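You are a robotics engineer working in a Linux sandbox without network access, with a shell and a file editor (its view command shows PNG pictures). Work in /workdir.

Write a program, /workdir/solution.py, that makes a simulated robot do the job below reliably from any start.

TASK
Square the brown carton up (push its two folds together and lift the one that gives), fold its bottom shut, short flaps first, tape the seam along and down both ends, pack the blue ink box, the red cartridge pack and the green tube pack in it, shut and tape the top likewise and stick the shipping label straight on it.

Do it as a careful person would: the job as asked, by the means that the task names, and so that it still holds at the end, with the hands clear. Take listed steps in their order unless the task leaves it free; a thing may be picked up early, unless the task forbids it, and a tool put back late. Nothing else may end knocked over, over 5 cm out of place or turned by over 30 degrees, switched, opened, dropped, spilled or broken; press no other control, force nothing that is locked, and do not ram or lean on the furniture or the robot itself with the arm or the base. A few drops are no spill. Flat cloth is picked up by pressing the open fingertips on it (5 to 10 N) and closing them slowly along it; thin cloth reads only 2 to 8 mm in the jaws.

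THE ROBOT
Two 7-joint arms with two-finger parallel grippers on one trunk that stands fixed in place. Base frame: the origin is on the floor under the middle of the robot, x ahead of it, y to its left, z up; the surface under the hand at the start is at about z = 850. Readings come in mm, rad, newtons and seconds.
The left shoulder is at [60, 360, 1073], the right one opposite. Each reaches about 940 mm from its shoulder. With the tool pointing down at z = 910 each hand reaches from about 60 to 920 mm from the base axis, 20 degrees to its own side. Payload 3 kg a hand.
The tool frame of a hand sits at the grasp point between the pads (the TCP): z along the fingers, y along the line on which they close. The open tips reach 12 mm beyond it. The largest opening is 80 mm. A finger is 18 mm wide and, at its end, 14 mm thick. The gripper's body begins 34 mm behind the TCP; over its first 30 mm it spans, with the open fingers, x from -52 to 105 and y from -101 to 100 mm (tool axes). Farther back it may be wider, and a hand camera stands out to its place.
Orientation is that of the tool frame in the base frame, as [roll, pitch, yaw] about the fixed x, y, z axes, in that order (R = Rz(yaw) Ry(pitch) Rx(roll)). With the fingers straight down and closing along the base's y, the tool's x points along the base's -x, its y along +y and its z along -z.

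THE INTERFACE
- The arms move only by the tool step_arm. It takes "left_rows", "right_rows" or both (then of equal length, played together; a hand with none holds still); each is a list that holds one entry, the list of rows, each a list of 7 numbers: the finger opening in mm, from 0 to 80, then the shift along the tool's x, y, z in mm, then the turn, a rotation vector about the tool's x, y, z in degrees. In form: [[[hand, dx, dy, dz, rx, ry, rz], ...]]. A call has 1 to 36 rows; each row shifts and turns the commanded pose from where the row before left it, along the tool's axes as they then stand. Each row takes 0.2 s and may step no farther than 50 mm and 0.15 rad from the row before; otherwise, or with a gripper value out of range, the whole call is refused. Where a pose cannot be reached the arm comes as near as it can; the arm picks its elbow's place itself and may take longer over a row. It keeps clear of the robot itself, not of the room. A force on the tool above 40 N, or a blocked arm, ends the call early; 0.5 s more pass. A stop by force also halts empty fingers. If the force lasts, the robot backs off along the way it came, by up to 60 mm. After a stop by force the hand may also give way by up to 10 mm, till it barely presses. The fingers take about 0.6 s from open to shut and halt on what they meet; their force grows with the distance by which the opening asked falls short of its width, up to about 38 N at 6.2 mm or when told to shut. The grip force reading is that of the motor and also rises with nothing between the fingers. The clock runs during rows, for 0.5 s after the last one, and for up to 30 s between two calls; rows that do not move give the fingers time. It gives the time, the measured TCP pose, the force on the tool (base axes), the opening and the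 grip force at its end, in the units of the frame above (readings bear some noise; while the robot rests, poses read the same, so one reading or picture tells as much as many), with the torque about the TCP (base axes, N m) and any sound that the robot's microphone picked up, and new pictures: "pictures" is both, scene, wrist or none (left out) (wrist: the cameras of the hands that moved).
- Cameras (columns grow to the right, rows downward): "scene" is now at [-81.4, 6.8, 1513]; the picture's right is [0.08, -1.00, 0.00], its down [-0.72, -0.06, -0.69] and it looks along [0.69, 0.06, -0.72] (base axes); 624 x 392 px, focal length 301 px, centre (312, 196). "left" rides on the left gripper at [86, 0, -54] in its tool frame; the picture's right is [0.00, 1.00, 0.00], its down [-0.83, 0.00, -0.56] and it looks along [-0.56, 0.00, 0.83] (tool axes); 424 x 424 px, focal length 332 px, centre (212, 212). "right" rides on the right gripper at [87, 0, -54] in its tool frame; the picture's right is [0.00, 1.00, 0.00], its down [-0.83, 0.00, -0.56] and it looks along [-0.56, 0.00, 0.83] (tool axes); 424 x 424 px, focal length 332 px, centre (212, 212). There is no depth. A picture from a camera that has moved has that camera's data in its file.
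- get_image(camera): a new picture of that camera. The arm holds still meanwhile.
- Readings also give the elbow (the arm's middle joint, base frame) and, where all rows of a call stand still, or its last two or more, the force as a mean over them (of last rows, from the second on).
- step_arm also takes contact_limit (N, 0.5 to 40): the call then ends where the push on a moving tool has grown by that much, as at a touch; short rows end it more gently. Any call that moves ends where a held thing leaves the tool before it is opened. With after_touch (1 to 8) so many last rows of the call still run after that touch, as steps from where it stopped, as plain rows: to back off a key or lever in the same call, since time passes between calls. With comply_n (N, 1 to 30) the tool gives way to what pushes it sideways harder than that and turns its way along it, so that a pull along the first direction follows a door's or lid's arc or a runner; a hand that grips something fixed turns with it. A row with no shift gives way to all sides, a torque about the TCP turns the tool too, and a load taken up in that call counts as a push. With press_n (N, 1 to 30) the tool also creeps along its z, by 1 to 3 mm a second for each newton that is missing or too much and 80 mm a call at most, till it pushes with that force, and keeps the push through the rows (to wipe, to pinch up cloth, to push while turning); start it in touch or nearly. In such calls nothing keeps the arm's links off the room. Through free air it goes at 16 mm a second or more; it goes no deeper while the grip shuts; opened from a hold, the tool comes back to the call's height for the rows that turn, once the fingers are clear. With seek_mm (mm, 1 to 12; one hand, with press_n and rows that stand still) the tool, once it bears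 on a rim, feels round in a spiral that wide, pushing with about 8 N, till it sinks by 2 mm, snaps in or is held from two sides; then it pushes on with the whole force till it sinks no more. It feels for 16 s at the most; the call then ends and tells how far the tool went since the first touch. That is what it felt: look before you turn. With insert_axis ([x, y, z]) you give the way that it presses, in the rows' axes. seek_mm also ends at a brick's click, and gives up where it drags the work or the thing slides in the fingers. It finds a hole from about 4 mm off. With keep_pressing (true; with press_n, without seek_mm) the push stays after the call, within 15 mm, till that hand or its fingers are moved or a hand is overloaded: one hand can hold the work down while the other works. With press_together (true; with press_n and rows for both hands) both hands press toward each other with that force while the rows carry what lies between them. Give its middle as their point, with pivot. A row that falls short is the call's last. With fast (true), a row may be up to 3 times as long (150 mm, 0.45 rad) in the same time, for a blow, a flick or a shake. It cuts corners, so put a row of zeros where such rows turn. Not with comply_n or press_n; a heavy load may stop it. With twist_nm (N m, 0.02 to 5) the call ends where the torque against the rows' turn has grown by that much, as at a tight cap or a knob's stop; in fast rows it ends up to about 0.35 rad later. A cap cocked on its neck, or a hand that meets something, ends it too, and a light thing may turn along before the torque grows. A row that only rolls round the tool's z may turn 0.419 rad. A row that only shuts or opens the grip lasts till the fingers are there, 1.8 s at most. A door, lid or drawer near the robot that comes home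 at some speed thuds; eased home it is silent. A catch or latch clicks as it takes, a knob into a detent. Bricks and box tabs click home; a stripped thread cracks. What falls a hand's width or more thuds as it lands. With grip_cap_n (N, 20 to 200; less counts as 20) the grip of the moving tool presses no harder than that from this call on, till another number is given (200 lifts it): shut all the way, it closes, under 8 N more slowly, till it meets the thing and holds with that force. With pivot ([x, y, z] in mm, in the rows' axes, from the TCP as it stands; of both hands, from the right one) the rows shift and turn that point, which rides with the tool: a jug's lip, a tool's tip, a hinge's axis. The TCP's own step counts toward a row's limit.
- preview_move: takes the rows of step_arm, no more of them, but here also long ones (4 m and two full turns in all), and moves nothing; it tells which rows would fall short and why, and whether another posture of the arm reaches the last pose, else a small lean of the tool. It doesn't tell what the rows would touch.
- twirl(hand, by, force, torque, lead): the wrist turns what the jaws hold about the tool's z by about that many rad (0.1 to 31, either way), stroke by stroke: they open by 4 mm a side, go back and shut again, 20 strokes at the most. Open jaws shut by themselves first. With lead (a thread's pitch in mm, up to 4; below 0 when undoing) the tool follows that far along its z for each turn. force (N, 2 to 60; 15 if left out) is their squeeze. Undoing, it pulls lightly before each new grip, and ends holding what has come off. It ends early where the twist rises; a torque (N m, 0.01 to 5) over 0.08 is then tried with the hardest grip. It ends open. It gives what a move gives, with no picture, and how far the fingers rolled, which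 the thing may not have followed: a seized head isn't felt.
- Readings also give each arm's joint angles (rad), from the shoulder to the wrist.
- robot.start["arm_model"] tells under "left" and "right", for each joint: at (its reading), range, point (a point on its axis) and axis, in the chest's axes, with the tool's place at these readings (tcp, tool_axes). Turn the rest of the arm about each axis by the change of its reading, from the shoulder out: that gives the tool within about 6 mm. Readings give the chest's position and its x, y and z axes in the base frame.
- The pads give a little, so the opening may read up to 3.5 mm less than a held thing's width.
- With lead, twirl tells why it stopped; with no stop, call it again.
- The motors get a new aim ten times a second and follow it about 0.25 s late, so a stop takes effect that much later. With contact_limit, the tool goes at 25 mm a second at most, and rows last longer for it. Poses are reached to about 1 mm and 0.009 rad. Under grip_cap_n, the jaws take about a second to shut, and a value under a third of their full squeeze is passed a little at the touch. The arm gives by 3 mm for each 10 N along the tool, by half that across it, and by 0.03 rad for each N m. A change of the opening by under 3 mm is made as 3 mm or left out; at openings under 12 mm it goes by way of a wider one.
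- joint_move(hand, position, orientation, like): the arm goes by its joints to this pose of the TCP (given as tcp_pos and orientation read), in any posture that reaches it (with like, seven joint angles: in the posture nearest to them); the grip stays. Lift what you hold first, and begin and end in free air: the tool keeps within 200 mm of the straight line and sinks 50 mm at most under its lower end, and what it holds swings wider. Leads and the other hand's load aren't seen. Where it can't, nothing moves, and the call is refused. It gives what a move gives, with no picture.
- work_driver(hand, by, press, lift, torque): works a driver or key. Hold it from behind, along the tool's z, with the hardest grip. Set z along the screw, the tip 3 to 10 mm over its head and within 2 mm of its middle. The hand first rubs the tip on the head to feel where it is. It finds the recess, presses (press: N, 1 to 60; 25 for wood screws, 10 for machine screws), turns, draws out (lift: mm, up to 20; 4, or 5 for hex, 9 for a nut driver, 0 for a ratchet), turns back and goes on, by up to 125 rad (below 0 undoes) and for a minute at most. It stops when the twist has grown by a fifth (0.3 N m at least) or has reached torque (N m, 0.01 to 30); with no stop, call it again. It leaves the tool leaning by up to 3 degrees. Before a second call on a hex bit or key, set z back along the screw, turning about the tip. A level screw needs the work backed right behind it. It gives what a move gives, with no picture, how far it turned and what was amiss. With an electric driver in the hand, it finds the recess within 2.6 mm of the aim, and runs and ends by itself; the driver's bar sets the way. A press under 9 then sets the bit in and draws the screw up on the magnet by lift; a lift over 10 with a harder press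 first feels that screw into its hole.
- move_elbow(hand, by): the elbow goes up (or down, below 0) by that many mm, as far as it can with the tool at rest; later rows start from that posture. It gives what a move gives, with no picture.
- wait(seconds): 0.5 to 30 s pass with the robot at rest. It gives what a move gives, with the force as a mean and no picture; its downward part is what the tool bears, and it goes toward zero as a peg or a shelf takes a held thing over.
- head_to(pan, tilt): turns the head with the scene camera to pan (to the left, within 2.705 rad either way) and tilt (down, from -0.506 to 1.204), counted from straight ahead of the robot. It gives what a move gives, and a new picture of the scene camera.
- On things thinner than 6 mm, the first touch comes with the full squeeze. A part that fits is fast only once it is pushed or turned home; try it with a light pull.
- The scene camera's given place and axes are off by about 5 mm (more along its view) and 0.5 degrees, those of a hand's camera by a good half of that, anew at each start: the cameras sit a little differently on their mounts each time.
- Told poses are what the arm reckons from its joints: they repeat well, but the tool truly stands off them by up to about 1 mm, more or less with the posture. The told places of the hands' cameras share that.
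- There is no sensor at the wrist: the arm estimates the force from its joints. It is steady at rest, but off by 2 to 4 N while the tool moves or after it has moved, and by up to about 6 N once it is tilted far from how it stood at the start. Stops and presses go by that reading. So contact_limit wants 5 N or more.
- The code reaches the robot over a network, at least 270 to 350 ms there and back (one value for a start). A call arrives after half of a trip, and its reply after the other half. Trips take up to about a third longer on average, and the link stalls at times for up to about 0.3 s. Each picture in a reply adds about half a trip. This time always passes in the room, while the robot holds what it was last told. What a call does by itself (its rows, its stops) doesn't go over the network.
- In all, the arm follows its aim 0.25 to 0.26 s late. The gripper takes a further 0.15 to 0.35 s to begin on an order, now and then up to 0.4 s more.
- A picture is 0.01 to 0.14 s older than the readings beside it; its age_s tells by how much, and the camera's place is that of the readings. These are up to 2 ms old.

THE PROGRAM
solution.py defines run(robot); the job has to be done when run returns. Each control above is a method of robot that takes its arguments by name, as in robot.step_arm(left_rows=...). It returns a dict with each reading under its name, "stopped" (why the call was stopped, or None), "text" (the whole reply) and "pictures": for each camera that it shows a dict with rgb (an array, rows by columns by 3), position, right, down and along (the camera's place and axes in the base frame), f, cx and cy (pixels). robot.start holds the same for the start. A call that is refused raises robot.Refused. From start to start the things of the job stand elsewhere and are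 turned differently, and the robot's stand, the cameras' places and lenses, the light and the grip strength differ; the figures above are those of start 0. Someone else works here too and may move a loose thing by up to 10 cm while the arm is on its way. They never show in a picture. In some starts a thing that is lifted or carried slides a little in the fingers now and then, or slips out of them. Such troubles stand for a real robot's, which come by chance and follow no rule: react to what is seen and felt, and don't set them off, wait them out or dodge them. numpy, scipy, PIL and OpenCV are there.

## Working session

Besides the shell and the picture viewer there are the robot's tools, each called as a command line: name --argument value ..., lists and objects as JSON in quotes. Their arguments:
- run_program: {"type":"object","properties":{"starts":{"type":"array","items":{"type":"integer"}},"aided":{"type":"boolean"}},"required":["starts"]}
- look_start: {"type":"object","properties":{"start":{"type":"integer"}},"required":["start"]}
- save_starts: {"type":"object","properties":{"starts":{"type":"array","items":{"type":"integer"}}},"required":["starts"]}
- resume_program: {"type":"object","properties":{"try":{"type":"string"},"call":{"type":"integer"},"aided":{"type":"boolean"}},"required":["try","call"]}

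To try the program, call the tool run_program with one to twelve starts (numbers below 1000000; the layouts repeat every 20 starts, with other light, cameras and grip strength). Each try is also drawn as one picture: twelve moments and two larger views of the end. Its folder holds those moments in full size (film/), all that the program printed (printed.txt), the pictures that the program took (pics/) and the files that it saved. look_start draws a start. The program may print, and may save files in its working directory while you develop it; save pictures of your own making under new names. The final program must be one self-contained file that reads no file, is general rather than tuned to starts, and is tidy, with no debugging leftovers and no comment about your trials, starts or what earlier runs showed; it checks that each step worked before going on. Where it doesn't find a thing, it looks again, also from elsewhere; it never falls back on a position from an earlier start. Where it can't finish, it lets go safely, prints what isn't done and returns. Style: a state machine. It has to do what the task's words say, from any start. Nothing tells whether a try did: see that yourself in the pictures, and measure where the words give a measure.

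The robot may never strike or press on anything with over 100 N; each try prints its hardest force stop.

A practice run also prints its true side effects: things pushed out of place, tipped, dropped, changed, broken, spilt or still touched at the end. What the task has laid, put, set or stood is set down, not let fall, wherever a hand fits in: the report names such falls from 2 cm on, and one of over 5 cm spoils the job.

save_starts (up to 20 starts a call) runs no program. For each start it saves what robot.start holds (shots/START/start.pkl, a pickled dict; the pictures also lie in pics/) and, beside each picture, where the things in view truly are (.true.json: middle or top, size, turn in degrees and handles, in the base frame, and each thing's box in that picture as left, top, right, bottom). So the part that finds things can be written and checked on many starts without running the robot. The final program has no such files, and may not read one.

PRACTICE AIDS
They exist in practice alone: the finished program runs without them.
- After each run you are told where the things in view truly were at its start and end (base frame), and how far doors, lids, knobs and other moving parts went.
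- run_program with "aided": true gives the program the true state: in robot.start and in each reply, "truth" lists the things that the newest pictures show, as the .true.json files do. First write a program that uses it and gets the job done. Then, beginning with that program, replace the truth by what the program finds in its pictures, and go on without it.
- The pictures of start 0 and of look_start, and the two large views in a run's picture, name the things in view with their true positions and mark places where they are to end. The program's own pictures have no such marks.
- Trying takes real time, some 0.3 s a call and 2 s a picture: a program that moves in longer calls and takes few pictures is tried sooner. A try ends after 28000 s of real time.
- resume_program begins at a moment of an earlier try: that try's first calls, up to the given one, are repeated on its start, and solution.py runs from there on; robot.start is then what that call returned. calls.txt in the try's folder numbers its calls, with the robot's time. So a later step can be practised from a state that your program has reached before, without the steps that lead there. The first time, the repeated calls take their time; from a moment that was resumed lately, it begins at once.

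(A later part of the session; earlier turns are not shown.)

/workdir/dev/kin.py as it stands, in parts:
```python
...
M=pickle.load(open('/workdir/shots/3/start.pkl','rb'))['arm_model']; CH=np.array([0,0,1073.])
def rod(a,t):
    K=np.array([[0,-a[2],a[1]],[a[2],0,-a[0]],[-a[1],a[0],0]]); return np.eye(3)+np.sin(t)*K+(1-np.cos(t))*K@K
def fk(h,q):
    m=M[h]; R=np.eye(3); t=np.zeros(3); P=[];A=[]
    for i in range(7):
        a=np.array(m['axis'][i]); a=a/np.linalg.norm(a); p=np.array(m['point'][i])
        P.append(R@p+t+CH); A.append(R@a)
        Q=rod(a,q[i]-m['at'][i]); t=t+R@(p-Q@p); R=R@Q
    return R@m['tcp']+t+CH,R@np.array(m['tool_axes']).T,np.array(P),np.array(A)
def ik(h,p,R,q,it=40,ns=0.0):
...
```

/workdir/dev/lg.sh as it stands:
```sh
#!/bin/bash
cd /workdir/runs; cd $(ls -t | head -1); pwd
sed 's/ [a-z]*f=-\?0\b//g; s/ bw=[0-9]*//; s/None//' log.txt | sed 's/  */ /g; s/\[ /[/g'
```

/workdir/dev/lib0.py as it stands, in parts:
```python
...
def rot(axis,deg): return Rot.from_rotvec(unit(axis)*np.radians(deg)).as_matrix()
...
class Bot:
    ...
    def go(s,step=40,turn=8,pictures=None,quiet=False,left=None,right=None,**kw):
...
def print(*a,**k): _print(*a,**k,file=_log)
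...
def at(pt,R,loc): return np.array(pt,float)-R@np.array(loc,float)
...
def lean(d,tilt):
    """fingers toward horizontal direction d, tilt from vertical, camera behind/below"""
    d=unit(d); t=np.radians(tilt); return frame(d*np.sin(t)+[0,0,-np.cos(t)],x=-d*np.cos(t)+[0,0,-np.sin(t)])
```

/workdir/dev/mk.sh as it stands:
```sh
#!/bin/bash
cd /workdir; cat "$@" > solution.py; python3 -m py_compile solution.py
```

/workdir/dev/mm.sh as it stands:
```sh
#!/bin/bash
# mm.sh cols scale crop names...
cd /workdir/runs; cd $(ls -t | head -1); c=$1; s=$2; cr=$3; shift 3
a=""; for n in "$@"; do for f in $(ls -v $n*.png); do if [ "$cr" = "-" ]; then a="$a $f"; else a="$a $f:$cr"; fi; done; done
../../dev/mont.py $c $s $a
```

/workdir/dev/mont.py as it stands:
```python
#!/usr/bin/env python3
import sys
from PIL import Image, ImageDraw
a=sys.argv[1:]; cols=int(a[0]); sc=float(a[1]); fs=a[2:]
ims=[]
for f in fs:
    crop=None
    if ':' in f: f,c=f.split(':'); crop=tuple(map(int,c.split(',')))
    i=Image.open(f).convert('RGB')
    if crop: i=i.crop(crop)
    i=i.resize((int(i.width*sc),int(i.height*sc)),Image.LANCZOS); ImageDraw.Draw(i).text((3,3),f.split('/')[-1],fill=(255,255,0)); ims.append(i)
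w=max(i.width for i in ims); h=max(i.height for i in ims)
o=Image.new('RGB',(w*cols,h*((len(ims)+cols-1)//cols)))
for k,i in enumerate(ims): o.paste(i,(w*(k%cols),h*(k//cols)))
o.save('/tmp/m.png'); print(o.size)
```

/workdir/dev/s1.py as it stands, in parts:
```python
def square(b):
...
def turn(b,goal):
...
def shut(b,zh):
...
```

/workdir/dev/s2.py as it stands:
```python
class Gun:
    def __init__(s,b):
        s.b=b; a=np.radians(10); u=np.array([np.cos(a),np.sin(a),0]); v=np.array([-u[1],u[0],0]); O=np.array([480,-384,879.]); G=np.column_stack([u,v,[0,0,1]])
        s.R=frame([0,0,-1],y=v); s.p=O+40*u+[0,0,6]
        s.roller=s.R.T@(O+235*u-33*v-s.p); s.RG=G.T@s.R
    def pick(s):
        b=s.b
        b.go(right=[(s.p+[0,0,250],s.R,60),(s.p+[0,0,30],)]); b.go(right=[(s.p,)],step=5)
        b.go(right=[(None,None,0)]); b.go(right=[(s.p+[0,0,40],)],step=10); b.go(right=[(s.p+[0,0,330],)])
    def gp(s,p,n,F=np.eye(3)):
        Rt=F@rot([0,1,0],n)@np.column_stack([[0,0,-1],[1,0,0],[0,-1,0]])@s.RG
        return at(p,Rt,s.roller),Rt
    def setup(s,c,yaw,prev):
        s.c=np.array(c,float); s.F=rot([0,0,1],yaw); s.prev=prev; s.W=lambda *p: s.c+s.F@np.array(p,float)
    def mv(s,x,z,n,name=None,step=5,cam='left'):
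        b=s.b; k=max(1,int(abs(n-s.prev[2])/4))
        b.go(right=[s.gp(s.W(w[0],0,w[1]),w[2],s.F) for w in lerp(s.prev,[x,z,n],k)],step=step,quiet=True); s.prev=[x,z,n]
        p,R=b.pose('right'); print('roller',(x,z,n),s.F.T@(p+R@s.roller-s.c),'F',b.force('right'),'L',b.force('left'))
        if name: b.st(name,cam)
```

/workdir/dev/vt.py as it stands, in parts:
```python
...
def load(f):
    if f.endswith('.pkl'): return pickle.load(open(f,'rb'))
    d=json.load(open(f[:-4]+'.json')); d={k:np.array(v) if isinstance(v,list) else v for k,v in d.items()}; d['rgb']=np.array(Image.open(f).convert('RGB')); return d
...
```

resume_program --try "015_start3" --call 68 --aided true

```text
start 3: the program ran to its end; ended at 201 s after 29 calls; force stops 0; side effects: ord carton front bottom is still touched; ord gun is still touched; picture: runs/016_start3/film.png
truly, at the start (base frame, mm): brown carton middle [550.0, 25.0, 852.0], turned -90.0 degrees; blue ink box middle [702.0, 375.0, 872.0], turned -84.0 degrees; brown carton inside top [503.0, 25.0, 928.0], turned -90.0 degrees; red cartridge pack middle [567.0, 374.0, 867.0], turned -171.0 degrees; green tube pack middle [716.0, 210.0, 863.0], turned -143.0 degrees; shipping label middle [575.0, -490.0, 925.0], turned -90.0 degrees; brown carton back top flap middle [641.0, -125.0, 861.0], turned to 0.0 degrees (shut 90.0, open 0.0); brown carton back wall middle [550.0, -125.0, 861.0], turned to 178.0 degrees (shut 90.0, open 0.0); red tape gun middle [569.0, -351.0, 879.0], turned 10.0 degrees; brown carton back bottom flap middle [459.0, -125.0, 861.0], turned to 0.0 degrees (shut 90.0, open 0.0); brown carton front top flap middle [641.0, 25.0, 852.0], turned to 0.0 degrees (shut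 90.0, open 0.0); brown carton left top flap middle [637.0, 60.0, 858.0], turned to 0.0 degrees (shut 90.0, open 0.0); carton leaflet middle [919.0, -20.0, 983.0], turned -90.0 degrees; brown carton left wall middle [550.0, 60.0, 858.0], turned to 2.0 degrees (shut 90.0, open 0.0); brown carton front bottom flap middle [459.0, 25.0, 852.0], turned to 0.0 degrees (shut 90.0, open 0.0); label feeder middle [601.0, -490.0, 887.0], turned -90.0 degrees
truly, at the end (base frame, mm): brown carton middle [508.0, 34.0, 979.0], turned -174.0 degrees; blue ink box middle [702.0, 375.0, 872.0], turned -84.0 degrees; red cartridge pack middle [567.0, 374.0, 867.0], turned -171.0 degrees; green tube pack middle [716.0, 210.0, 863.0], turned -143.0 degrees; brown carton front bottom flap middle [512.0, -4.0, 1032.0], turned to 90.3 degrees (shut 90.0, open 0.0); red tape gun middle [373.0, -59.0, 1166.0], turned 9.0 degrees; brown carton right bottom flap middle [444.0, -51.0, 1028.0], turned to 90.1 degrees (shut 90.0, open 0.0); brown carton back bottom flap middle [521.0, -81.0, 1032.0], turned to 90.4 degrees (shut 90.0, open 0.0); brown carton right wall middle [406.0, -55.0, 979.0], turned to 90.0 degrees (shut 90.0, open 0.0); brown carton front top flap middle [508.0, 33.0, 887.0], turned to 1.1 degrees (shut 90.0, open 0.0); brown carton right top flap middle [406.0, -55.0, 891.0], turned to 1.1 degrees (shut 90.0, open 0.0); carton leaflet middle [919.0, -20.0, 983.0], turned -90.0 degrees
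truly, parts that move: brown carton back top flap turns from 90 (shut) to 0 (open) degrees: 0 at the start, 0 to 0 on the way, 0 at the end; brown carton back wall turns from 90 (shut) to 0 (open) degrees: 178 at the start, 89.9 to 178 on the way, 90 at the end; brown carton back bottom flap turns from 90 (shut) to 0 (open) degrees: 0 at the start, 0 to 90.4 on the way, 90.4 at the end; brown carton front top flap turns from 90 (shut) to 0 (open) degrees: 0 at the start, 0 to 1.1 on the way, 1.1 at the end; brown carton left top flap turns from 90 (shut) to 0 (open) degrees: 0 at the start, 0 to 0 on the way, 0 at the end; brown carton left wall turns from 90 (shut) to 0 (open) degrees: 2 at the start, 2 to 90.1 on the way, 90 at the end; brown carton front bottom flap turns from 90 (shut) to 0 (open) degrees: 0 at the start, 0 to 90.3 on the way, 90.3 at the end; brown carton right bottom flap turns from 90 (shut) to 0 (open) degrees: 89.7 at the start, 89.7 to 90.1 on the way, 90.1 at the end
```

```bash
cd /workdir && dev/lg.sh | tail -48; dev/mm.sh 3 0.8 - d
```

```text
t150 l [409.6 107.2 1103.5] F[0.7 -0.7 -1.5] g49.8 
t154 l [554.1 52.6 1127.2] F[0.1 -0.2 -2.1] g49.8 
 d0 C[508, 33, 979] yaw-174.0 tilt90 fbf=90 lbf=90 bbf=90 lw=90 rw=90 ftf=1 rtf=1 
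 d1 C[508, 33, 979] yaw-174.0 tilt90 fbf=90 lbf=90 bbf=90 rbf=90 lw=90 rw=90 ftf=1 
t157 l [499.1 20.4 1067.3] F[-0.1 0.2 -4.5] g79.8 
t160 l [499.1 20.2 1047.1] F[-3.1 -0.6 18.2] g79.8 
 TEXT heard: rip, rip
roller (-40, 10, -20) [-37.3 0. 10.4] F [3.4 -0.7 -0.7] L [-2.8 -0.3 18.1]
 d2 C[508, 33, 979] yaw-174.0 tilt90 fbf=90 rbf=90 bbf=90 lbf=90 rw=90 lw=90 ftf=1 rtf=1 
 TEXT heard: rip, rip, rip, rip
roller (-105, 10, -50) [-103.2 0.3 10.3] F [3.2 -0.7 -0.1] L [-3. -0.1 18.1]
 d3 C[508, 33, 979] yaw-174.0 tilt90 fbf=90 rbf=90 bbf=90 lbf=90 rw=90 lw=90 ftf=1 rtf=1 
 TEXT right hand out of reach, approached as far as the arm can: row 9 (row 9: joint 4 at its end (1 is at the shoulder); short by 5.0 mm and 0.017 rad)
t180 r [258.6 -81.1 1171.9] F[0.7 -0.8 2.6] g21.9 SHORT
roller (-117, 6, -62) [-110.5 1.2 9.9] F [0.7 -0.8 2.6] L [-2.9 0.5 17.4]
 d4 C[508, 34, 979] yaw-174.0 tilt90 fbf=90 rbf=90 bbf=90 lbf=90 rw=90 lw=90 ftf=1 rtf=1 
 TEXT right hand out of reach, approached as far as the arm can: row 1 (row 1: joint 4 at its end (1 is at the shoulder); short by 4.0 mm and 0.017 rad)
t181 r [258.3 -80.6 1171. ] F[-0.5 -1.3 3.5] g21.9 SHORT
roller (-119, -5, -70) [-109.8 1.5 10.1] F [-0.5 -1.3 3.5] L [-2.6 0.6 17.3]
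 d5 C[508, 34, 979] yaw-174.0 tilt90 fbf=90 rbf=90 bbf=90 lbf=90 rw=90 lw=90 ftf=1 rtf=1 
 TEXT right hand out of reach, approached as far as the arm can: row 1 (row 1: joint 4 at its end (1 is at the shoulder); short by 3.0 mm and 0.0 rad)
t183 r [259.9 -79.9 1169.4] F[2.9 0.2 1.3] g21.9 SHORT
roller (-120, -55, -70) [-106.8 3.3 10.3] F [2.9 0.2 1.3] L [-2.7 -0.3 17.3]
 d6 C[508, 34, 979] yaw-174.0 tilt90 fbf=90 rbf=90 bbf=90 lbf=90 rw=90 lw=90 ftf=1 rtf=1 
 TEXT right hand out of reach, approached as far as the arm can: row 1 (row 1: joint 4 at its end (1 is at the shoulder); short by 3.0 mm and 0.0 rad)
t184 r [259. -80.1 1168. ] F[2.2 -0.3 3.1] g21.9 SHORT
roller (-120, -55, -60) [-106.8 3.3 10. ] F [2.2 -0.3 3.1] L [-2.7 0.3 17.5]
 TEXT right hand out of reach, approached as far as the arm can: row 2 (row 2: joint 4 at its end (1 is at the shoulder); short by 5.0 mm and 0.017 rad)
t186 r [260.8 -79.3 1163.4] F[4. 1.2 5.1] g22.5 SHORT
roller (-120, -55, -50) [-105.4 3.9 4.8] F [4. 1.2 5.1] L [-3.2 0.7 17.6]
 TEXT heard: rip
roller (-120, -55, -45) [-114.8 1.2 -47.9] F [1.1 0.3 10.8] L [-2.2 0.2 17.4]
roller (-120, -55, -40) [-113.8 1.6 -48. ] F [0.8 0.2 11.3] L [-2.4 0.5 17.6]
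 TEXT heard: rip
roller (-120, -55, -35) [-112.6 1.2 -48.3] F [0.5 -1.5 14.5] L [-1.7 -0.2 17.1]
roller (-120, -55, -30) [-110.3 1.8 -47.7] F [-0.3 0.8 16.1] L [-1.6 0.1 17.3]
 TEXT heard: rip
roller (-120, -55, -25) [-108.7 1.8 -47.1] F [1.2 1.4 17.7] L [-1.9 0.1 17.3]
 TEXT heard: rip
roller (-120, -55, -20) [-107.2 2.6 -46.9] F [0.7 -0.8 22.8] L [-1.1 0.1 16.7]
 d7 C[508, 34, 979] yaw-174.0 tilt90 fbf=90 rbf=90 bbf=90 lbf=90 rw=90 lw=90 ftf=1 rtf=1 
 TEXT heard: rip
 OFF right 4.5 4.2 [0.967, -0.731, -0.559, 2.787, 1.511, 1.033, 0.52]
roller (-140, -55, -20) [-123.8 0.8 -47.8] F [5.7 0.3 16.8] L [-2.6 0.8 17.3]
 TEXT heard: rip
 OFF right 4.5 4.0 [0.942, -0.805, -0.515, 2.845, 1.518, 1.002, 0.545]
roller (-160, -55, -20) [-145. 0.6 -47.8] F [3.9 0. 16.4] L [-2.5 0.9 17.4]
 d8 C[508, 34, 979] yaw-174.0 tilt90 fbf=90 rbf=90 bbf=90 lbf=90 rw=90 lw=90 ftf=1 rtf=1 
(1497, 1017)
```

View /tmp/m.png

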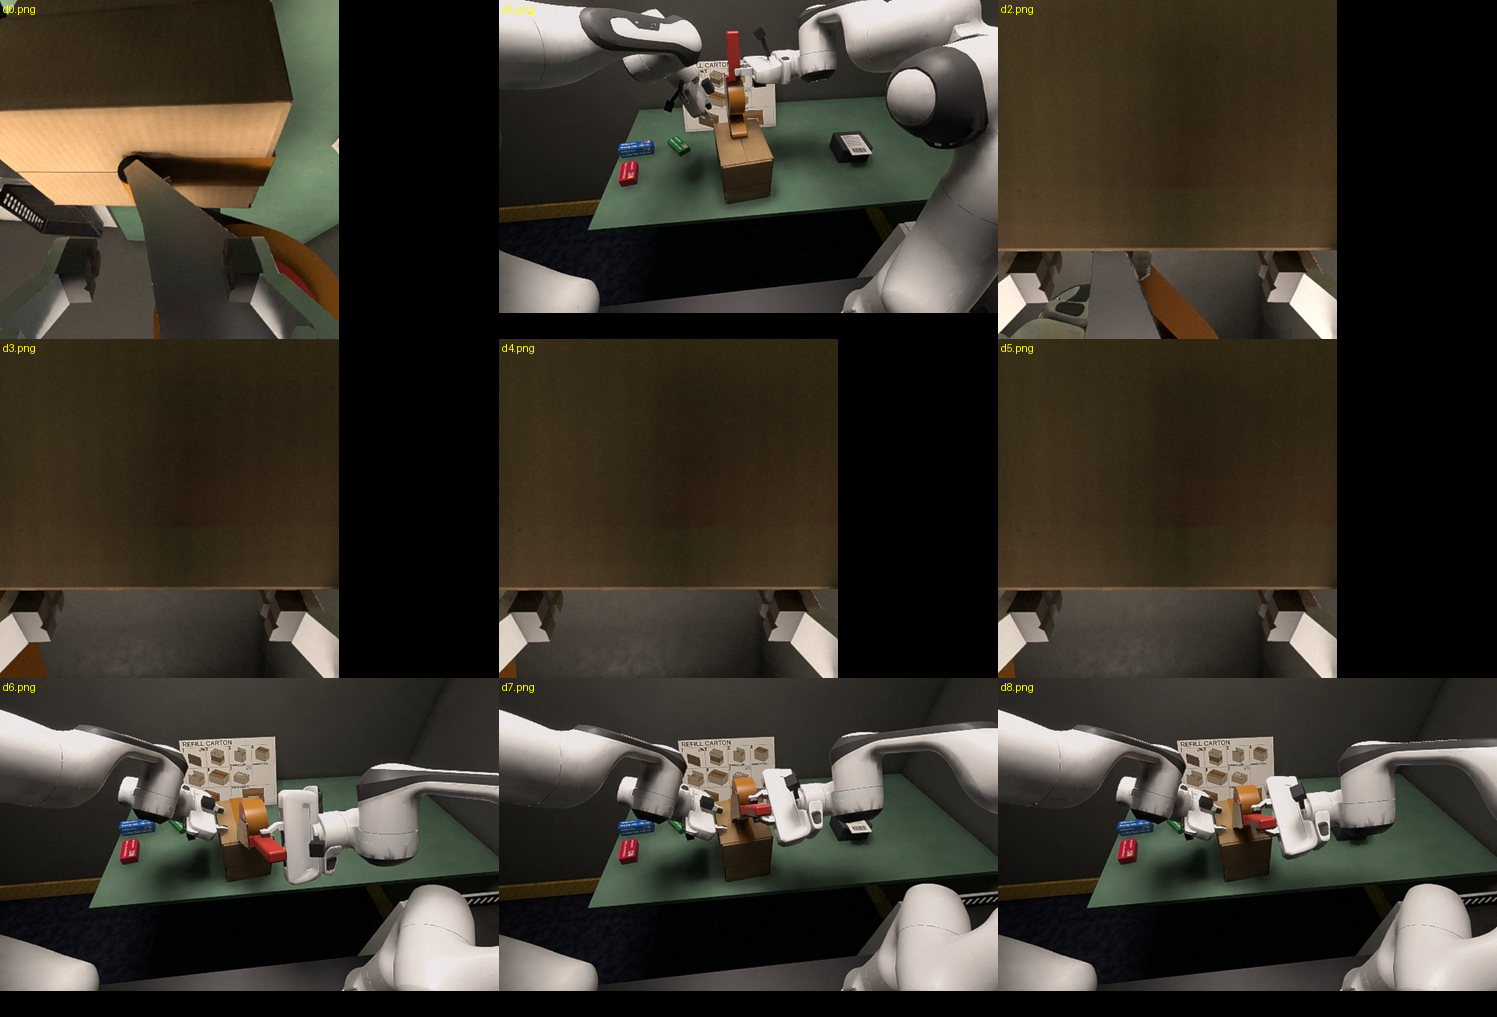

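```bash
cd /workdir
cat dev/kin.py
cat >> dev/s2.py <<'E'
def tframe(b):
    t=b.truth['brown carton']; y=t['yaw']; F=rot([0,0,1],y); c=np.array(t['centre'],float)
    o=np.array(b.truth['brown carton right wall']['centre'])-c
    c=c+76.6*F[:,1]*np.sign(F[:,1]@o)
    return c,(y+90)%180-90
E
cat > dev/e11.py <<'E'
def run(robot):
    b=Bot(robot); square(b); turn(b,(545,20,-12)); shut(b,1032)
    g=Gun(b); g.p[2]+=8; g.roller[2]+=8; g.pick()
    c,yaw=tframe(b); c[2]=1033.6
    g.setup(c,yaw,[160,60,20]); W=g.W; mv=g.mv; ex,ey=g.F[:,0],g.F[:,1]
    b.go(right=[g.gp(W(140,-150,70),0,g.F)])
    mv(160,60,20,None,30); mv(140,-55,20,None,20); mv(116,-55,20); mv(116,0,20); mv(110,9,10); mv(10,10,10)
    p=b.cmd['left'][0]
    b.go(left=[(p+[-10,0,40],),(p+[-30,150,60],)],step=15)
    R=lean(-ey,60)
    b.go(left=[(at(W(-10,100,45),R,[9,0,12]),R,80),(at(W(-10,58,25),R,[9,0,12]),R,80)]); b.go(left=[(at(W(-10,58,-3),R,[9,0,12]),R,80)],step=3)
    mv(-40,10,-20); mv(-105,10,-50);mv(-117,6,-62); mv(-119,-5,-65); mv(-120,-55,-65,'d6',cam='scene')
    for n in(-55,-50,-45,-40,-35,-30,-25,-20): mv(-120,-55,n)
    b.st('d7'); mv(-140,-55,-20); mv(-160,-55,-20,'d8',cam='scene')
E
dev/mk.sh dev/lib0.py dev/s1.py dev/s2.py dev/e11.py
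```

```text
import numpy as np, pickle
from scipy.spatial.transform import Rotation as Rot
M=pickle.load(open('/workdir/shots/3/start.pkl','rb'))['arm_model']; CH=np.array([0,0,1073.])
def rod(a,t):
    K=np.array([[0,-a[2],a[1]],[a[2],0,-a[0]],[-a[1],a[0],0]]); return np.eye(3)+np.sin(t)*K+(1-np.cos(t))*K@K
def fk(h,q):
    m=M[h]; R=np.eye(3); t=np.zeros(3); P=[];A=[]
    for i in range(7):
        a=np.array(m['axis'][i]); a=a/np.linalg.norm(a); p=np.array(m['point'][i])
        P.append(R@p+t+CH); A.append(R@a)
        Q=rod(a,q[i]-m['at'][i]); t=t+R@(p-Q@p); R=R@Q
    return R@m['tcp']+t+CH,R@np.array(m['tool_axes']).T,np.array(P),np.array(A)
def ik(h,p,R,q,it=40,ns=0.0):
    rg=np.array(M[h]['range']); q=np.array(q,float)
    for k in range(it):
        tp,tR,P,A=fk(h,q); e=np.r_[(p-tp)/300,Rot.from_matrix(R@tR.T).as_rotvec()]
        if np.linalg.norm(e)<1e-4: break
        J=np.r_[np.cross(A,tp-P).T/300,A.T]
        w=np.clip(np.minimum(q-rg[:,0],rg[:,1]-q)/.4,.05,1)
        d=w*(J.T@np.linalg.solve((J*w)@J.T+1e-3*np.eye(6),e)); d*=min(1,.3/np.abs(d).max())
        q=np.clip(q+d,rg[:,0],rg[:,1])
    return q,np.linalg.norm(e)
```

run_program --starts '[3]' --aided true

```text
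start 3: the program ran to its end; ended at 179 s after 72 calls; force stops 1, the hardest at 47 N; side effects: ord carton front bottom is still touched; ord gun is still touched; ord carton back bottom is still touched; picture: runs/017_start3/film.png
truly, at the start (base frame, mm): brown carton middle [550.0, 25.0, 852.0], turned -90.0 degrees; blue ink box middle [702.0, 375.0, 872.0], turned -84.0 degrees; brown carton inside top [503.0, 25.0, 928.0], turned -90.0 degrees; red cartridge pack middle [567.0, 374.0, 867.0], turned -171.0 degrees; green tube pack middle [716.0, 210.0, 863.0], turned -143.0 degrees; shipping label middle [575.0, -490.0, 925.0], turned -90.0 degrees; brown carton back top flap middle [641.0, -125.0, 861.0], turned to 0.0 degrees (shut 90.0, open 0.0); brown carton back wall middle [550.0, -125.0, 861.0], turned to 178.0 degrees (shut 90.0, open 0.0); red tape gun middle [569.0, -351.0, 879.0], turned 10.0 degrees; brown carton back bottom flap middle [459.0, -125.0, 861.0], turned to 0.0 degrees (shut 90.0, open 0.0); brown carton front top flap middle [641.0, 25.0, 852.0], turned to 0.0 degrees (shut 90.0, open 0.0); brown carton left top flap middle [637.0, 60.0, 858.0], turned to 0.0 degrees (shut 90.0, open 0.0); carton leaflet middle [919.0, -20.0, 983.0], turned -90.0 degrees; brown carton left wall middle [550.0, 60.0, 858.0], turned to 2.0 degrees (shut 90.0, open 0.0); brown carton front bottom flap middle [459.0, 25.0, 852.0], turned to 0.0 degrees (shut 90.0, open 0.0); label feeder middle [601.0, -490.0, 887.0], turned -90.0 degrees
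truly, at the end (base frame, mm): brown carton middle [421.0, 17.0, 998.0], turned -175.0 degrees; blue ink box middle [702.0, 375.0, 872.0], turned -84.0 degrees; red cartridge pack middle [567.0, 374.0, 867.0], turned -171.0 degrees; green tube pack middle [716.0, 210.0, 863.0], turned -143.0 degrees; shipping label middle [575.0, -490.0, 925.0], turned -90.0 degrees; red tape gun middle [382.0, -19.0, 1126.0], turned -3.0 degrees; brown carton left bottom flap middle [527.0, -48.0, 1055.0], turned to 52.5 degrees (shut 90.0, open 0.0); brown carton front bottom flap middle [439.0, 23.0, 1087.0], turned to 1.4 degrees (shut 90.0, open 0.0); brown carton left wall middle [542.0, -49.0, 978.0], turned to 93.0 degrees (shut 90.0, open 0.0); brown carton right bottom flap middle [358.0, -63.0, 1043.0], turned to 128.5 degrees (shut 90.0, open 0.0); brown carton right wall middle [324.0, -69.0, 1024.0], turned to 93.0 degrees (shut 90.0, open 0.0); brown carton back bottom flap middle [463.0, -128.0, 1094.0], turned to 0.1 degrees (shut 90.0, open 0.0); brown carton left top flap middle [524.0, -55.0, 893.0], turned to 0.1 degrees (shut 90.0, open 0.0); brown carton front top flap middle [402.0, 15.0, 909.0], turned to -6.7 degrees (shut 90.0, open 0.0); brown carton right top flap middle [307.0, -75.0, 938.0], turned to 1.1 degrees (shut 90.0, open 0.0); brown carton back top flap middle [427.0, -141.0, 915.0], turned to 0.7 degrees (shut 90.0, open 0.0)
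truly, parts that move: brown carton back top flap turns from 90 (shut) to 0 (open) degrees: 0 at the start, -0.2 to 2.3 on the way, 0.7 at the end; brown carton back wall turns from 90 (shut) to 0 (open) degrees: 178 at the start, 46.8 to 178 on the way, 87 at the end; brown carton back bottom flap turns from 90 (shut) to 0 (open) degrees: 0 at the start, -1.5 to 1.5 on the way, 0.1 at the end; brown carton front top flap turns from 90 (shut) to 0 (open) degrees: 0 at the start, -8.7 to 1.3 on the way, -6.7 at the end; brown carton left top flap turns from 90 (shut) to 0 (open) degrees: 0 at the start, 0 to 0.1 on the way, 0.1 at the end; brown carton left wall turns from 90 (shut) to 0 (open) degrees: 2 at the start, 2 to 133.2 on the way, 93 at the end; brown carton front bottom flap turns from 90 (shut) to 0 (open) degrees: 0 at the start, -2.2 to 2.2 on the way, 1.4 at the end; brown carton left bottom flap turns from 90 (shut) to 0 (open) degrees: 0 at the start, 0 to 91.8 on the way, 52.5 at the end
```

```bash
cd /workdir && dev/lg.sh | tail -48; dev/mm.sh 3 2 200,50,480,280 d
```

```text
 a4 C[550, 98, 979] yaw170.0 tilt90 rbf=92 fbf=-1 lbf=92 bbf=-2 lw=92 
 TEXT right hand out of reach, approached as far as the arm can: row 9 (row 9: joint 4, 6 at its end (1 is at the shoulder); short by 6.0 mm and 0.035 rad)
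t73 r [358.2 -77.9 1080.6] F[0.9 1.9 -4. ] g0.0 SHORT
 TEXT right hand out of reach, approached as far as the arm can: row 2 (row 2: joint 4, 6 at its end (1 is at the shoulder); short by 6.0 mm and 0.035 rad)
t74 r [364.7 -76.8 1082.6] F[1.3 2.1 -3.6] g0.0 SHORT
 a5 C[550, 98, 979] yaw170.0 tilt90 fbf=-1 lbf=92 rbf=92 bbf=-2 lw=92 rw=92 btf=1 
t77 l [551. 54.2 1153.9] F[0.3 -0.7 -0.5] g79.8 
 a6 C[551, 98, 979] yaw171.0 tilt90 fbf=-1 lbf=53 bbf=-1 rbf=53 rw=89 lw=89 rtf=1 btf=1 
t82 l [480.7 109.5 1096.3] F[1.4 -0.1 -0.1] g49.8 
t88 l [467.7 35.8 1079.6] F[0.8 -1.1 4.2] g49.8 stopped in row 27 (left hand): the force on the tool passed its limit at 47 N (the readings are from after the stop); the commanded pose is now the measured one
 a7 C[542, 52, 979] yaw178.0 tilt90 rbf=53 rw=86 bbf=-1 rtf=1 ftf=-7 lw=86 
 TEXT right hand out of reach, approached as far as the arm can: row 1 (row 1: joint 4, 6 at its end (1 is at the shoulder); short by 27.0 mm and 0.122 rad)
t90 r [368.8 -76. 1083.8] F[0.4 1.1 -3.7] g0.0 SHORT
 a8 C[542, 52, 979] yaw178.0 tilt90 rbf=53 rw=86 bbf=-1 rtf=1 ftf=-7 lw=86 
 a9 C[542, 52, 979] yaw178.0 tilt90 rbf=53 fbf=-1 rw=86 bbf=-1 lbf=53 rtf=1 ftf=-7 lw=86 
t95 r [520.8 -375.6 922.9] F[1.4 -0.2 -1. ] g59.4 
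t97 r [520.3 -376.2 892.8] F[0.4 -0.9 -1.3] g59.4 
t99 r [520.2 -376.3 893. ] F[1.3 -1.1 -0.6] g21.9 
t100 r [519.5 -376.2 932.1] F[0.9 -0.8 -6.2] g21.9 
t103 r [521.3 -376.1 1221.8] F[1.6 1. -5.7] g21.9 
t107 r [707.8 -191.1 1297.2] F[3.6 0.9 -5.5] g21.9 
roller (160, 60, 20) [160.2 2. 57.8] F [2.1 -0.2 -6.9] L [0.2 -1.7 3.1]
roller (140, -55, 20) [138.4 1.6 -56.8] F [3. 0. -6.5] L [0.3 -1.7 3. ]
roller (116, -55, 20) [117.7 1. -58. ] F [5.5 -1.1 -6.4] L [-0.8 -0.9 3.1]
roller (116, 0, 20) [115.7 1.8 -2.2] F [3.3 0.2 -6.3] L [-1.4 -1.5 3.1]
roller (110, 9, 10) [109.3 1.8 7.4] F [3.6 0. -5.2] L [-2.2 -0.6 4.4]
roller (10, 10, 10) [8.1 1.5 8.9] F [3. -0.5 -2.3] L [-1.5 -0.7 2.9]
t129 l [437.6 186.4 1138.4] F[0.1 -1.2 -0.2] g49.8 
t133 l [532. 41.1 1071.9] F[0. 1.9 -4.5] g79.8 
t136 l [532.3 41.3 1044.2] F[0.6 0.4 -3.8] g79.8 
roller (-40, 10, -20) [-39.7 1.1 7.5] F [3.1 0. -6.4] L [0.5 0.2 -4.1]
roller (-105, 10, -50) [-104.4 1.7 8.5] F [4.1 -0.2 -5.6] L [0.6 0.1 -4.2]
roller (-117, 6, -62) [-116.8 0.8 4. ] F [2.9 1. -6.1] L [0.2 0.4 -3.9]
roller (-119, -5, -65) [-117.9 1.2 -6.4] F [1.7 -1.5 -6.3] L [-0.1 0.1 -3.9]
roller (-120, -55, -65) [-120. 0.6 -57.2] F [3. -0.5 -4.7] L [-0.2 0. -4.3]
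 d6 C[400, 23, 986] yaw-178.0 tilt90 lw=92 rbf=108 lbf=53 rw=92 bbf=2 ftf=-6 rtf=1 
roller (-120, -55, -55) [-118.8 -0.5 -56.6] F [0.1 -1.3 -6. ] L [1.1 1.9 -4.1]
roller (-120, -55, -50) [-118.8 -2.5 -55.7] F [0. -1.8 -5.5] L [1.7 3.7 -3.2]
roller (-120, -55, -45) [-117.5 -4.3 -55.2] F [-0.3 -5.3 -4.1] L [2.4 6.3 -3.7]
roller (-120, -55, -40) [-116.4 -5.4 -54. ] F [0.3 -8.3 -2.3] L [3.1 7.3 -3.9]
roller (-120, -55, -35) [-115.4 -8.2 -53.7] F [-0.2 -7.8 -1.3] L [3.3 9.3 -4.8]
roller (-120, -55, -30) [-115.3 -10.3 -53.6] F [-0.6 -10.5 -0.6] L [2.8 10.6 -4.5]
roller (-120, -55, -25) [-113.2 -11.2 -52.3] F [-2. -12.1 2.1] L [4. 12.4 -4.2]
roller (-120, -55, -20) [-113. -13.6 -51.8] F [-2.5 -14.6 7. ] L [4.5 13.7 -4.6]
 d7 C[429, 11, 1000] yaw-165.0 tilt86 lbf=52 fbf=2 lw=92 rbf=98 bbf=1 rw=92 ftf=-6 btf=1 
roller (-140, -55, -20) [-128.2 -8.8 -53. ] F [5.5 -9. -2.4] L [-3.2 8.8 -4.1]
roller (-160, -55, -20) [-156.1 -2.3 -56.5] F [5.1 -0.9 -7.5] L [-0.6 1.3 -4. ]
 d8 C[421, 17, 998] yaw-175.0 tilt87 lbf=52 fbf=1 lw=93 rbf=128 rw=93 ftf=-7 rtf=1 
(1680, 460)
```

View /tmp/m.png

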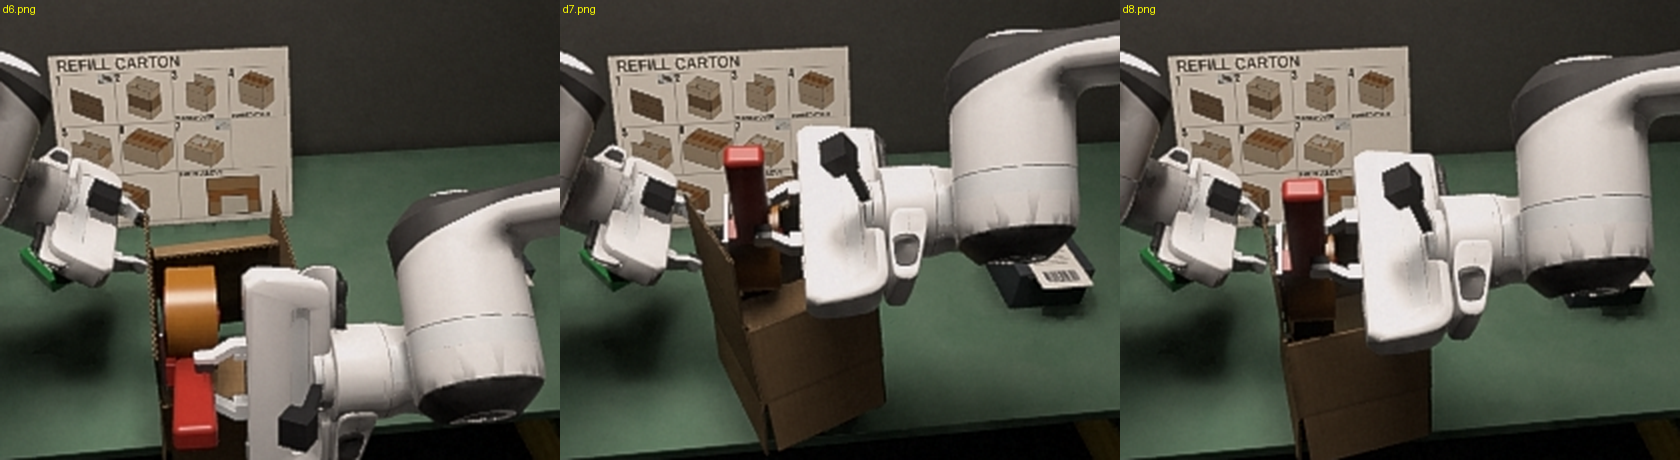

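```bash
cd /workdir
python3 - <<'E'
import sys; sys.path.insert(0,'dev')
from kin import *
import json,glob
np.set_printoptions(precision=2,suppress=True,linewidth=160)
for h in('left','right'): print(h,np.array(M[h]['range']).T); 
print(np.array(M['right']['point'])); print(np.array(M['right']['axis']))
print(fk('right',[0.942, -0.805, -0.515, 2.845, 1.518, 1.002, 0.545])[0], fk('right',[0.216, 0.213, 0.079, 1.625, -0.019, 1.304, 0.298])[0])
for s in range(20):
    T={}
    for f in glob.glob(f'shots/{s}/pics/*.true.json'):
        for t in json.load(open(f))['things']: T[t['name']]=t
    g=lambda n:(f"{T[n]['centre'][0]:.0f},{T[n]['centre'][1]:.0f}/{T[n]['yaw']:.0f}" if n in T else '-').ljust(15)
    print(str(s).ljust(2),*[g(n) for n in('brown carton','carton leaflet','red tape gun','label feeder','blue ink box','red cartridge pack','green tube pack')])
E
```

```text
left [[-2.86 -1.73 -2.86  0.1  -2.86 -0.58 -3.65]
 [ 2.86  1.73  2.86  3.04  2.86  3.12  2.08]]
right [[-2.86 -1.73 -2.86  0.1  -2.86 -0.58 -3.65]
 [ 2.86  1.73  2.86  3.04  2.86  3.12  2.08]]
[[  60.  -360.     0. ]
 [  60.  -360.     0. ]
 [  98.1 -351.3  313.6]
 [ 176.1 -326.5  303.4]
 [ 550.5 -207.9  304.5]
 [ 550.5 -207.9  304.5]
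 [ 634.4 -181.3  197.5]]
[[ 0.    0.    1.  ]
 [-0.22  0.98  0.  ]
 [ 0.12  0.03  0.99]
 [-0.3   0.95  0.01]
 [ 0.93  0.3  -0.21]
 [-0.3   0.95 -0.  ]
 [ 0.   -0.   -1.  ]]
[ 325.93  -75.96 1176.43] [ 661.92 -182.8  1135.86]
0  608,75/-49      -               837,-170/54     933,-365/-16    320,234/150     424,131/59      477,273/-42    
1  550,25/-90      919,-20/-90     569,-351/10     -               444,206/-87     683,176/10      662,341/179    
2  566,8/-81       -               660,-338/10     630,-513/-90    498,349/-20     495,196/104     622,354/90     
3  550,25/-90      919,-20/-90     569,-351/10     601,-490/-90    702,375/-84     567,374/-171    716,210/-143   
4  562,28/-38      -               877,-136/68     -               341,117/-22     451,256/-59     631,236/105    
5  561,35/-77      -               547,-330/17     -               512,299/72      706,225/116     599,319/-93    
6  -               865,15/-86      577,-366/-3     635,-518/-91    422,240/-62     542,349/86      742,348/116    
7  559,8/-92       853,-33/-89     575,-350/0      -               440,215/-16     580,192/-138    712,312/168    
8  -               -               682,-398/-7     585,-625/-75    592,147/19      510,265/-86     647,235/4      
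9  603,-33/-54     -               667,-397/-10    -               533,181/-8      793,169/159     787,295/-2     
10 468,1/-80       781,-20/-91     456,-350/5      -               298,230/102     496,329/8       588,198/129    
11 -               908,14/-84      599,-305/11     -               464,211/147     649,214/161     749,355/177    
12 500,-25/-90     -               519,-401/10     551,-540/-90    440,300/-11     509,170/177     624,317/-31    
13 650,25/-90      -               669,-351/10     701,-490/-90    526,370/14      803,310/101     790,178/12     
14 462,-25/-96     840,-8/-94      514,-392/21     -               445,307/39      620,259/12      447,171/22     
15 -               816,-165/-91    536,-375/21     -               419,240/-113    651,135/63      621,267/6      
16 -               779,-44/-95     465,-322/4      -               495,309/-2      590,172/165     642,327/53     
17 -               818,-46/-90     582,-391/4      582,-547/-91    341,212/-86     438,224/-15     584,219/-6     
18 467,3/-107      845,-17/-95     593,-380/-13    -               388,279/-93     558,190/5       664,303/66     
19 474,17/-86      -               598,-328/21     628,-528/-90    442,360/-8      514,188/-4      658,213/89     
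```

```bash
cd /workdir
cat > dev/feas.py <<'E'
import sys; sys.path.insert(0,'/workdir/dev')
from kin import *
def unit(v): v=np.asarray(v,float); return v/np.linalg.norm(v)
def rot(a,d): return rod(unit(a),np.radians(d))
def track(h,poses,q):
    rg=np.array(M[h]['range']); out=[]
    for p,R in poses:
        q,e=ik(h,p,R,q); out.append((q,e))
    return out
def gunpose(c,yaw,x,z,n,tilt=0,ug=40):
    F=rot([0,0,1],yaw); G=F@rot([0,1,0],n)@np.column_stack([[0,0,-1],[1,0,0],[0,-1,0]])
    Rt=G@rot([0,1,0],tilt)@np.diag([-1,1,-1.])
    return np.array(c)+F@[x,0,z]+G@[ug-235,33,14],Rt
if __name__=='__main__':
    np.set_printoptions(precision=2,suppress=True,linewidth=160)
    keys=[(60,60,0),(150,60,20),(140,-55,20),(120,0,20),(10,10,10),(-40,10,-20),(-105,10,-50),(-120,-5,-65),(-120,-55,-65),(-120,-55,-35),(-150,-55,-35)]
    q0=[0.6,0,-.4,1.9,1.4,1.6,0.5]
    for tilt in(0,15):
      for yaw in(0,-15,-30):
        print('tilt',tilt,'yaw',yaw)
        for cy in(40,-20,-80,-140):
            s=''
            for cx in(460,500,540,580,620):
                Q=[];E=0
                for z in(1033,959):
                    o=track('right',[gunpose((cx,cy,z),yaw,*k,tilt) for k in keys],q0); Q+=[a for a,e in o]; E=max([E]+[e for a,e in o])
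                Q=np.array(Q); s+=f" {cx}:{'X' if E>.003 else ' '}j4 {Q[:,3].min():.1f}-{Q[:,3].max():.2f} j6 {Q[:,5].min():5.2f}|"
            print(f'{cy:5d}',s)
E
time python3 dev/feas.py
```

```text
tilt 0 yaw 0
   40  460:Xj4 1.5-3.04 j6  0.76| 500: j4 1.3-3.01 j6  0.82| 540: j4 1.0-2.93 j6  0.87| 580:Xj4 0.1-2.85 j6  1.05| 620:Xj4 0.1-1.51 j6 -0.58|
  -20  460: j4 1.6-3.04 j6 -0.01| 500: j4 1.4-3.04 j6  0.14| 540:Xj4 1.1-3.04 j6  0.85| 580: j4 0.7-2.97 j6  0.99| 620:Xj4 0.1-1.59 j6 -0.58|
  -80  460:Xj4 1.6-3.04 j6 -0.20| 500:Xj4 1.4-3.04 j6 -0.29| 540:Xj4 1.2-3.04 j6  0.57| 580:Xj4 0.8-3.04 j6  1.02| 620:Xj4 0.1-1.63 j6 -0.58|
 -140  460:Xj4 1.6-3.04 j6  1.24| 500:Xj4 1.4-3.04 j6  1.28| 540:Xj4 1.2-3.04 j6  1.17| 580:Xj4 0.8-3.04 j6  1.20| 620:Xj4 0.1-3.04 j6 -0.58|
tilt 0 yaw -15
   40  460:Xj4 1.8-2.83 j6  0.56| 500:Xj4 1.6-2.79 j6  0.57| 540:Xj4 1.4-2.77 j6  0.62| 580: j4 1.2-2.71 j6  0.66| 620: j4 0.9-2.64 j6  0.69|
  -20  460:Xj4 1.8-2.99 j6  0.54| 500:Xj4 1.7-2.98 j6  0.61| 540: j4 1.5-2.94 j6  0.65| 580: j4 1.3-2.87 j6  0.69| 620: j4 1.0-2.79 j6  0.73|
  -80  460:Xj4 1.9-3.04 j6  0.31| 500:Xj4 1.7-3.04 j6  0.24| 540:Xj4 1.5-3.04 j6  0.59| 580: j4 1.3-3.00 j6  0.73| 620: j4 1.0-2.91 j6  0.78|
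 -140  460:Xj4 1.9-3.04 j6  0.00| 500:Xj4 1.7-3.04 j6 -0.03| 540: j4 1.5-3.04 j6 -0.03| 580: j4 1.3-3.04 j6  0.36| 620: j4 1.0-3.01 j6  0.83|
tilt 0 yaw -30
   40  460:Xj4 2.0-2.59 j6  0.44| 500:Xj4 1.9-2.57 j6  0.47| 540:Xj4 1.7-2.53 j6  0.49| 580:Xj4 1.6-2.46 j6  0.52| 620:Xj4 1.4-2.40 j6  0.55|
  -20  460:Xj4 2.1-2.78 j6  0.47| 500:Xj4 1.9-2.75 j6  0.50| 540:Xj4 1.8-2.69 j6  0.54| 580:Xj4 1.6-2.67 j6  0.57| 620:Xj4 1.5-2.59 j6  0.55|
  -80  460:Xj4 2.1-2.96 j6  0.45| 500:Xj4 2.0-2.91 j6  0.49| 540:Xj4 1.8-2.86 j6  0.53| 580:Xj4 1.7-2.79 j6  0.56| 620:Xj4 1.5-2.74 j6  0.58|
 -140  460:Xj4 2.1-3.04 j6  0.41| 500:Xj4 2.0-3.04 j6  0.48| 540:Xj4 1.8-2.99 j6  0.50| 580:Xj4 1.6-2.95 j6  0.57| 620: j4 1.5-2.88 j6  0.61|
tilt 15 yaw 0
   40  460: j4 1.6-3.02 j6  1.16| 500: j4 1.4-2.94 j6  1.22| 540: j4 1.2-2.86 j6  1.27| 580: j4 0.8-2.76 j6  1.32| 620:Xj4 0.1-1.56 j6  1.21|
  -20  460:Xj4 1.7-3.04 j6 -0.03| 500:Xj4 1.5-3.04 j6  1.01| 540: j4 1.3-2.97 j6  1.33| 580: j4 1.0-2.86 j6  1.39| 620:Xj4 0.1-2.75 j6  1.32|
  -80  460:Xj4 1.7-3.04 j6 -0.38| 500:Xj4 1.6-3.04 j6  1.25| 540:Xj4 1.3-3.04 j6  1.42| 580: j4 1.1-2.93 j6  1.47| 620:Xj4 0.1-2.80 j6  1.37|
 -140  460:Xj4 1.8-3.04 j6  0.84| 500:Xj4 1.6-3.04 j6  1.52| 540:Xj4 1.4-3.04 j6  1.56| 580: j4 1.1-2.95 j6  1.57| 620: j4 0.6-2.82 j6  1.58|
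tilt 15 yaw -15
   40  460: j4 1.9-2.87 j6  0.91| 500: j4 1.7-2.82 j6  0.95| 540: j4 1.5-2.76 j6  1.00| 580: j4 1.3-2.69 j6  1.04| 620: j4 1.1-2.61 j6  1.08|
  -20  460:Xj4 1.9-3.04 j6  0.92| 500: j4 1.8-2.98 j6  0.98| 540: j4 1.6-2.91 j6  1.03| 580: j4 1.4-2.83 j6  1.09| 620: j4 1.2-2.74 j6  1.13|
  -80  460: j4 2.0-3.04 j6  0.22| 500:Xj4 1.8-3.04 j6  0.51| 540:Xj4 1.7-3.04 j6  1.08| 580: j4 1.5-2.95 j6  1.13| 620: j4 1.2-2.85 j6  1.18|
 -140  460:Xj4 2.0-3.04 j6 -0.14| 500:Xj4 1.8-3.04 j6 -0.19| 540:Xj4 1.7-3.04 j6 -0.04| 580:Xj4 1.5-3.04 j6  1.19| 620: j4 1.2-2.93 j6  1.24|
tilt 15 yaw -30
   40  460:Xj4 2.1-2.64 j6  0.78| 500:Xj4 2.0-2.59 j6  0.76| 540:Xj4 1.8-2.59 j6  0.82| 580:Xj4 1.7-2.52 j6  0.84| 620: j4 1.5-2.44 j6  0.86|
  -20  460:Xj4 2.1-2.79 j6  0.72| 500:Xj4 2.0-2.76 j6  0.75| 540:Xj4 1.9-2.75 j6  0.84| 580: j4 1.7-2.67 j6  0.87| 620: j4 1.5-2.60 j6  0.90|
  -80  460:Xj4 2.2-2.97 j6  0.73| 500:Xj4 2.0-2.96 j6  0.81| 540: j4 1.9-2.90 j6  0.86| 580: j4 1.8-2.82 j6  0.90| 620: j4 1.6-2.74 j6  0.94|
 -140  460:Xj4 2.2-3.04 j6  0.36| 500:Xj4 2.1-3.04 j6  0.65| 540:Xj4 1.9-3.04 j6  0.88| 580: j4 1.8-2.95 j6  0.93| 620: j4 1.6-2.86 j6  0.98|
real	0m8.289s
user	0m8.270s
sys	0m0.041s
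```

```bash
cd /workdir && cat > dev/e11.py <<'E'
def run(robot):
    b=Bot(robot); g=Gun(b); g.roller[2]+=4
    g.setup([517,-43.5,1033.6],6.5,[30,10,0]); W=g.W; mv=g.mv; ex,ey=g.F[:,0],g.F[:,1]
    mv(10,10,10)
    p=b.cmd['left'][0]
    b.go(left=[(p+[-10,0,40],),(p+[-30,150,60],)],step=15)
    R=lean(-ey,60)
    b.go(left=[(at(W(-10,100,45),R,[9,0,12]),R,80),(at(W(-10,58,25),R,[9,0,12]),R,80)]); b.go(left=[(at(W(-10,58,-4),R,[9,0,12]),R,80)],step=3)
    mv(-40,10,-20); mv(-105,10,-42);mv(-118,8,-44); mv(-122,0,-44);mv(-120,-10,-44); mv(-120,-30,-45); mv(-120,-55,-45,'d6',cam='scene')
    for n in(-40,-35,-30,-25,-20,-15): mv(-120,-55,n)
    b.st('d7'); mv(-140,-55,-15); mv(-160,-55,-15,'d8',cam='scene'); mv(-180,50,-15,'d9',cam='scene',step=20)
E
dev/mk.sh dev/lib0.py dev/s1.py dev/s2.py dev/e11.py
```

```text
(no output)
```

resume_program --try "015_start3" --call 68 --aided true

```text
start 3: the program ran to its end; ended at 198 s after 24 calls; force stops 0; side effects: ord carton front bottom is still touched; ord gun is still touched; picture: runs/018_start3/film.png
truly, at the start (base frame, mm): brown carton middle [550.0, 25.0, 852.0], turned -90.0 degrees; blue ink box middle [702.0, 375.0, 872.0], turned -84.0 degrees; brown carton inside top [503.0, 25.0, 928.0], turned -90.0 degrees; red cartridge pack middle [567.0, 374.0, 867.0], turned -171.0 degrees; green tube pack middle [716.0, 210.0, 863.0], turned -143.0 degrees; shipping label middle [575.0, -490.0, 925.0], turned -90.0 degrees; brown carton back top flap middle [641.0, -125.0, 861.0], turned to 0.0 degrees (shut 90.0, open 0.0); brown carton back wall middle [550.0, -125.0, 861.0], turned to 178.0 degrees (shut 90.0, open 0.0); red tape gun middle [569.0, -351.0, 879.0],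 turned 10.0 degrees; brown carton back bottom flap middle [459.0, -125.0, 861.0], turned to 0.0 degrees (shut 90.0, open 0.0); brown carton front top flap middle [641.0, 25.0, 852.0], turned to 0.0 degrees (shut 90.0, open 0.0); brown carton left top flap middle [637.0, 60.0, 858.0], turned to 0.0 degrees (shut 90.0, open 0.0); carton leaflet middle [919.0, -20.0, 983.0], turned -90.0 degrees; brown carton left wall middle [550.0, 60.0, 858.0], turned to 2.0 degrees (shut 90.0, open 0.0); brown carton front bottom flap middle [459.0, 25.0, 852.0], turned to 0.0 degrees (shut 90.0, open 0.0); label feeder middle [601.0, -490.0, 887.0], turned -90.0 degrees
truly, at the end (base frame, mm): brown carton middle [509.0, 34.0, 979.0], turned -173.0 degrees; blue ink box middle [702.0, 375.0, 872.0], turned -84.0 degrees; brown carton inside top [518.0, -42.0, 1026.0], turned -173.0 degrees; red cartridge pack middle [567.0, 374.0, 867.0], turned -171.0 degrees; green tube pack middle [716.0, 210.0, 863.0], turned -143.0 degrees; shipping label middle [575.0, -490.0, 925.0], turned -90.0 degrees; brown carton front bottom flap middle [514.0, -4.0, 1032.0], turned to 90.2 degrees (shut 90.0, open 0.0); red tape gun middle [350.0, -62.0, 1236.0], turned 8.0 degrees; brown carton right bottom flap middle [445.0, -51.0, 1028.0], turned to 89.9 degrees (shut 90.0, open 0.0); brown carton back bottom flap middle [523.0, -81.0, 1032.0], turned to 90.2 degrees (shut 90.0, open 0.0); brown carton right wall middle [408.0, -56.0, 979.0], turned to 90.0 degrees (shut 90.0, open 0.0); brown carton front top flap middle [509.0, 33.0, 888.0], turned to 1.1 degrees (shut 90.0, open 0.0); brown carton right top flap middle [408.0, -56.0, 891.0], turned to 1.1 degrees (shut 90.0, open 0.0);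 carton leaflet middle [919.0, -20.0, 983.0], turned -90.0 degrees
truly, parts that move: brown carton back top flap turns from 90 (shut) to 0 (open) degrees: 0 at the start, 0 to 0 on the way, 0 at the end; brown carton back wall turns from 90 (shut) to 0 (open) degrees: 178 at the start, 178 to 178 on the way, 178 at the end; brown carton back bottom flap turns from 90 (shut) to 0 (open) degrees: 0 at the start, 0 to 90.3 on the way, 90.2 at the end; brown carton front top flap turns from 90 (shut) to 0 (open) degrees: 0 at the start, 0 to 1.4 on the way, 1.1 at the end; brown carton left top flap turns from 90 (shut) to 0 (open) degrees: 0 at the start, 0 to 0 on the way, 0 at the end; brown carton left wall turns from 90 (shut) to 0 (open) degrees: 2 at the start, 2 to 2 on the way, 2 at the end; brown carton front bottom flap turns from 90 (shut) to 0 (open) degrees: 0 at the start, 0 to 90.2 on the way, 90.2 at the end; brown carton right bottom flap turns from 90 (shut) to 0 (open) degrees: 90 at the start, 89.9 to 90 on the way, 89.9 at the end
```

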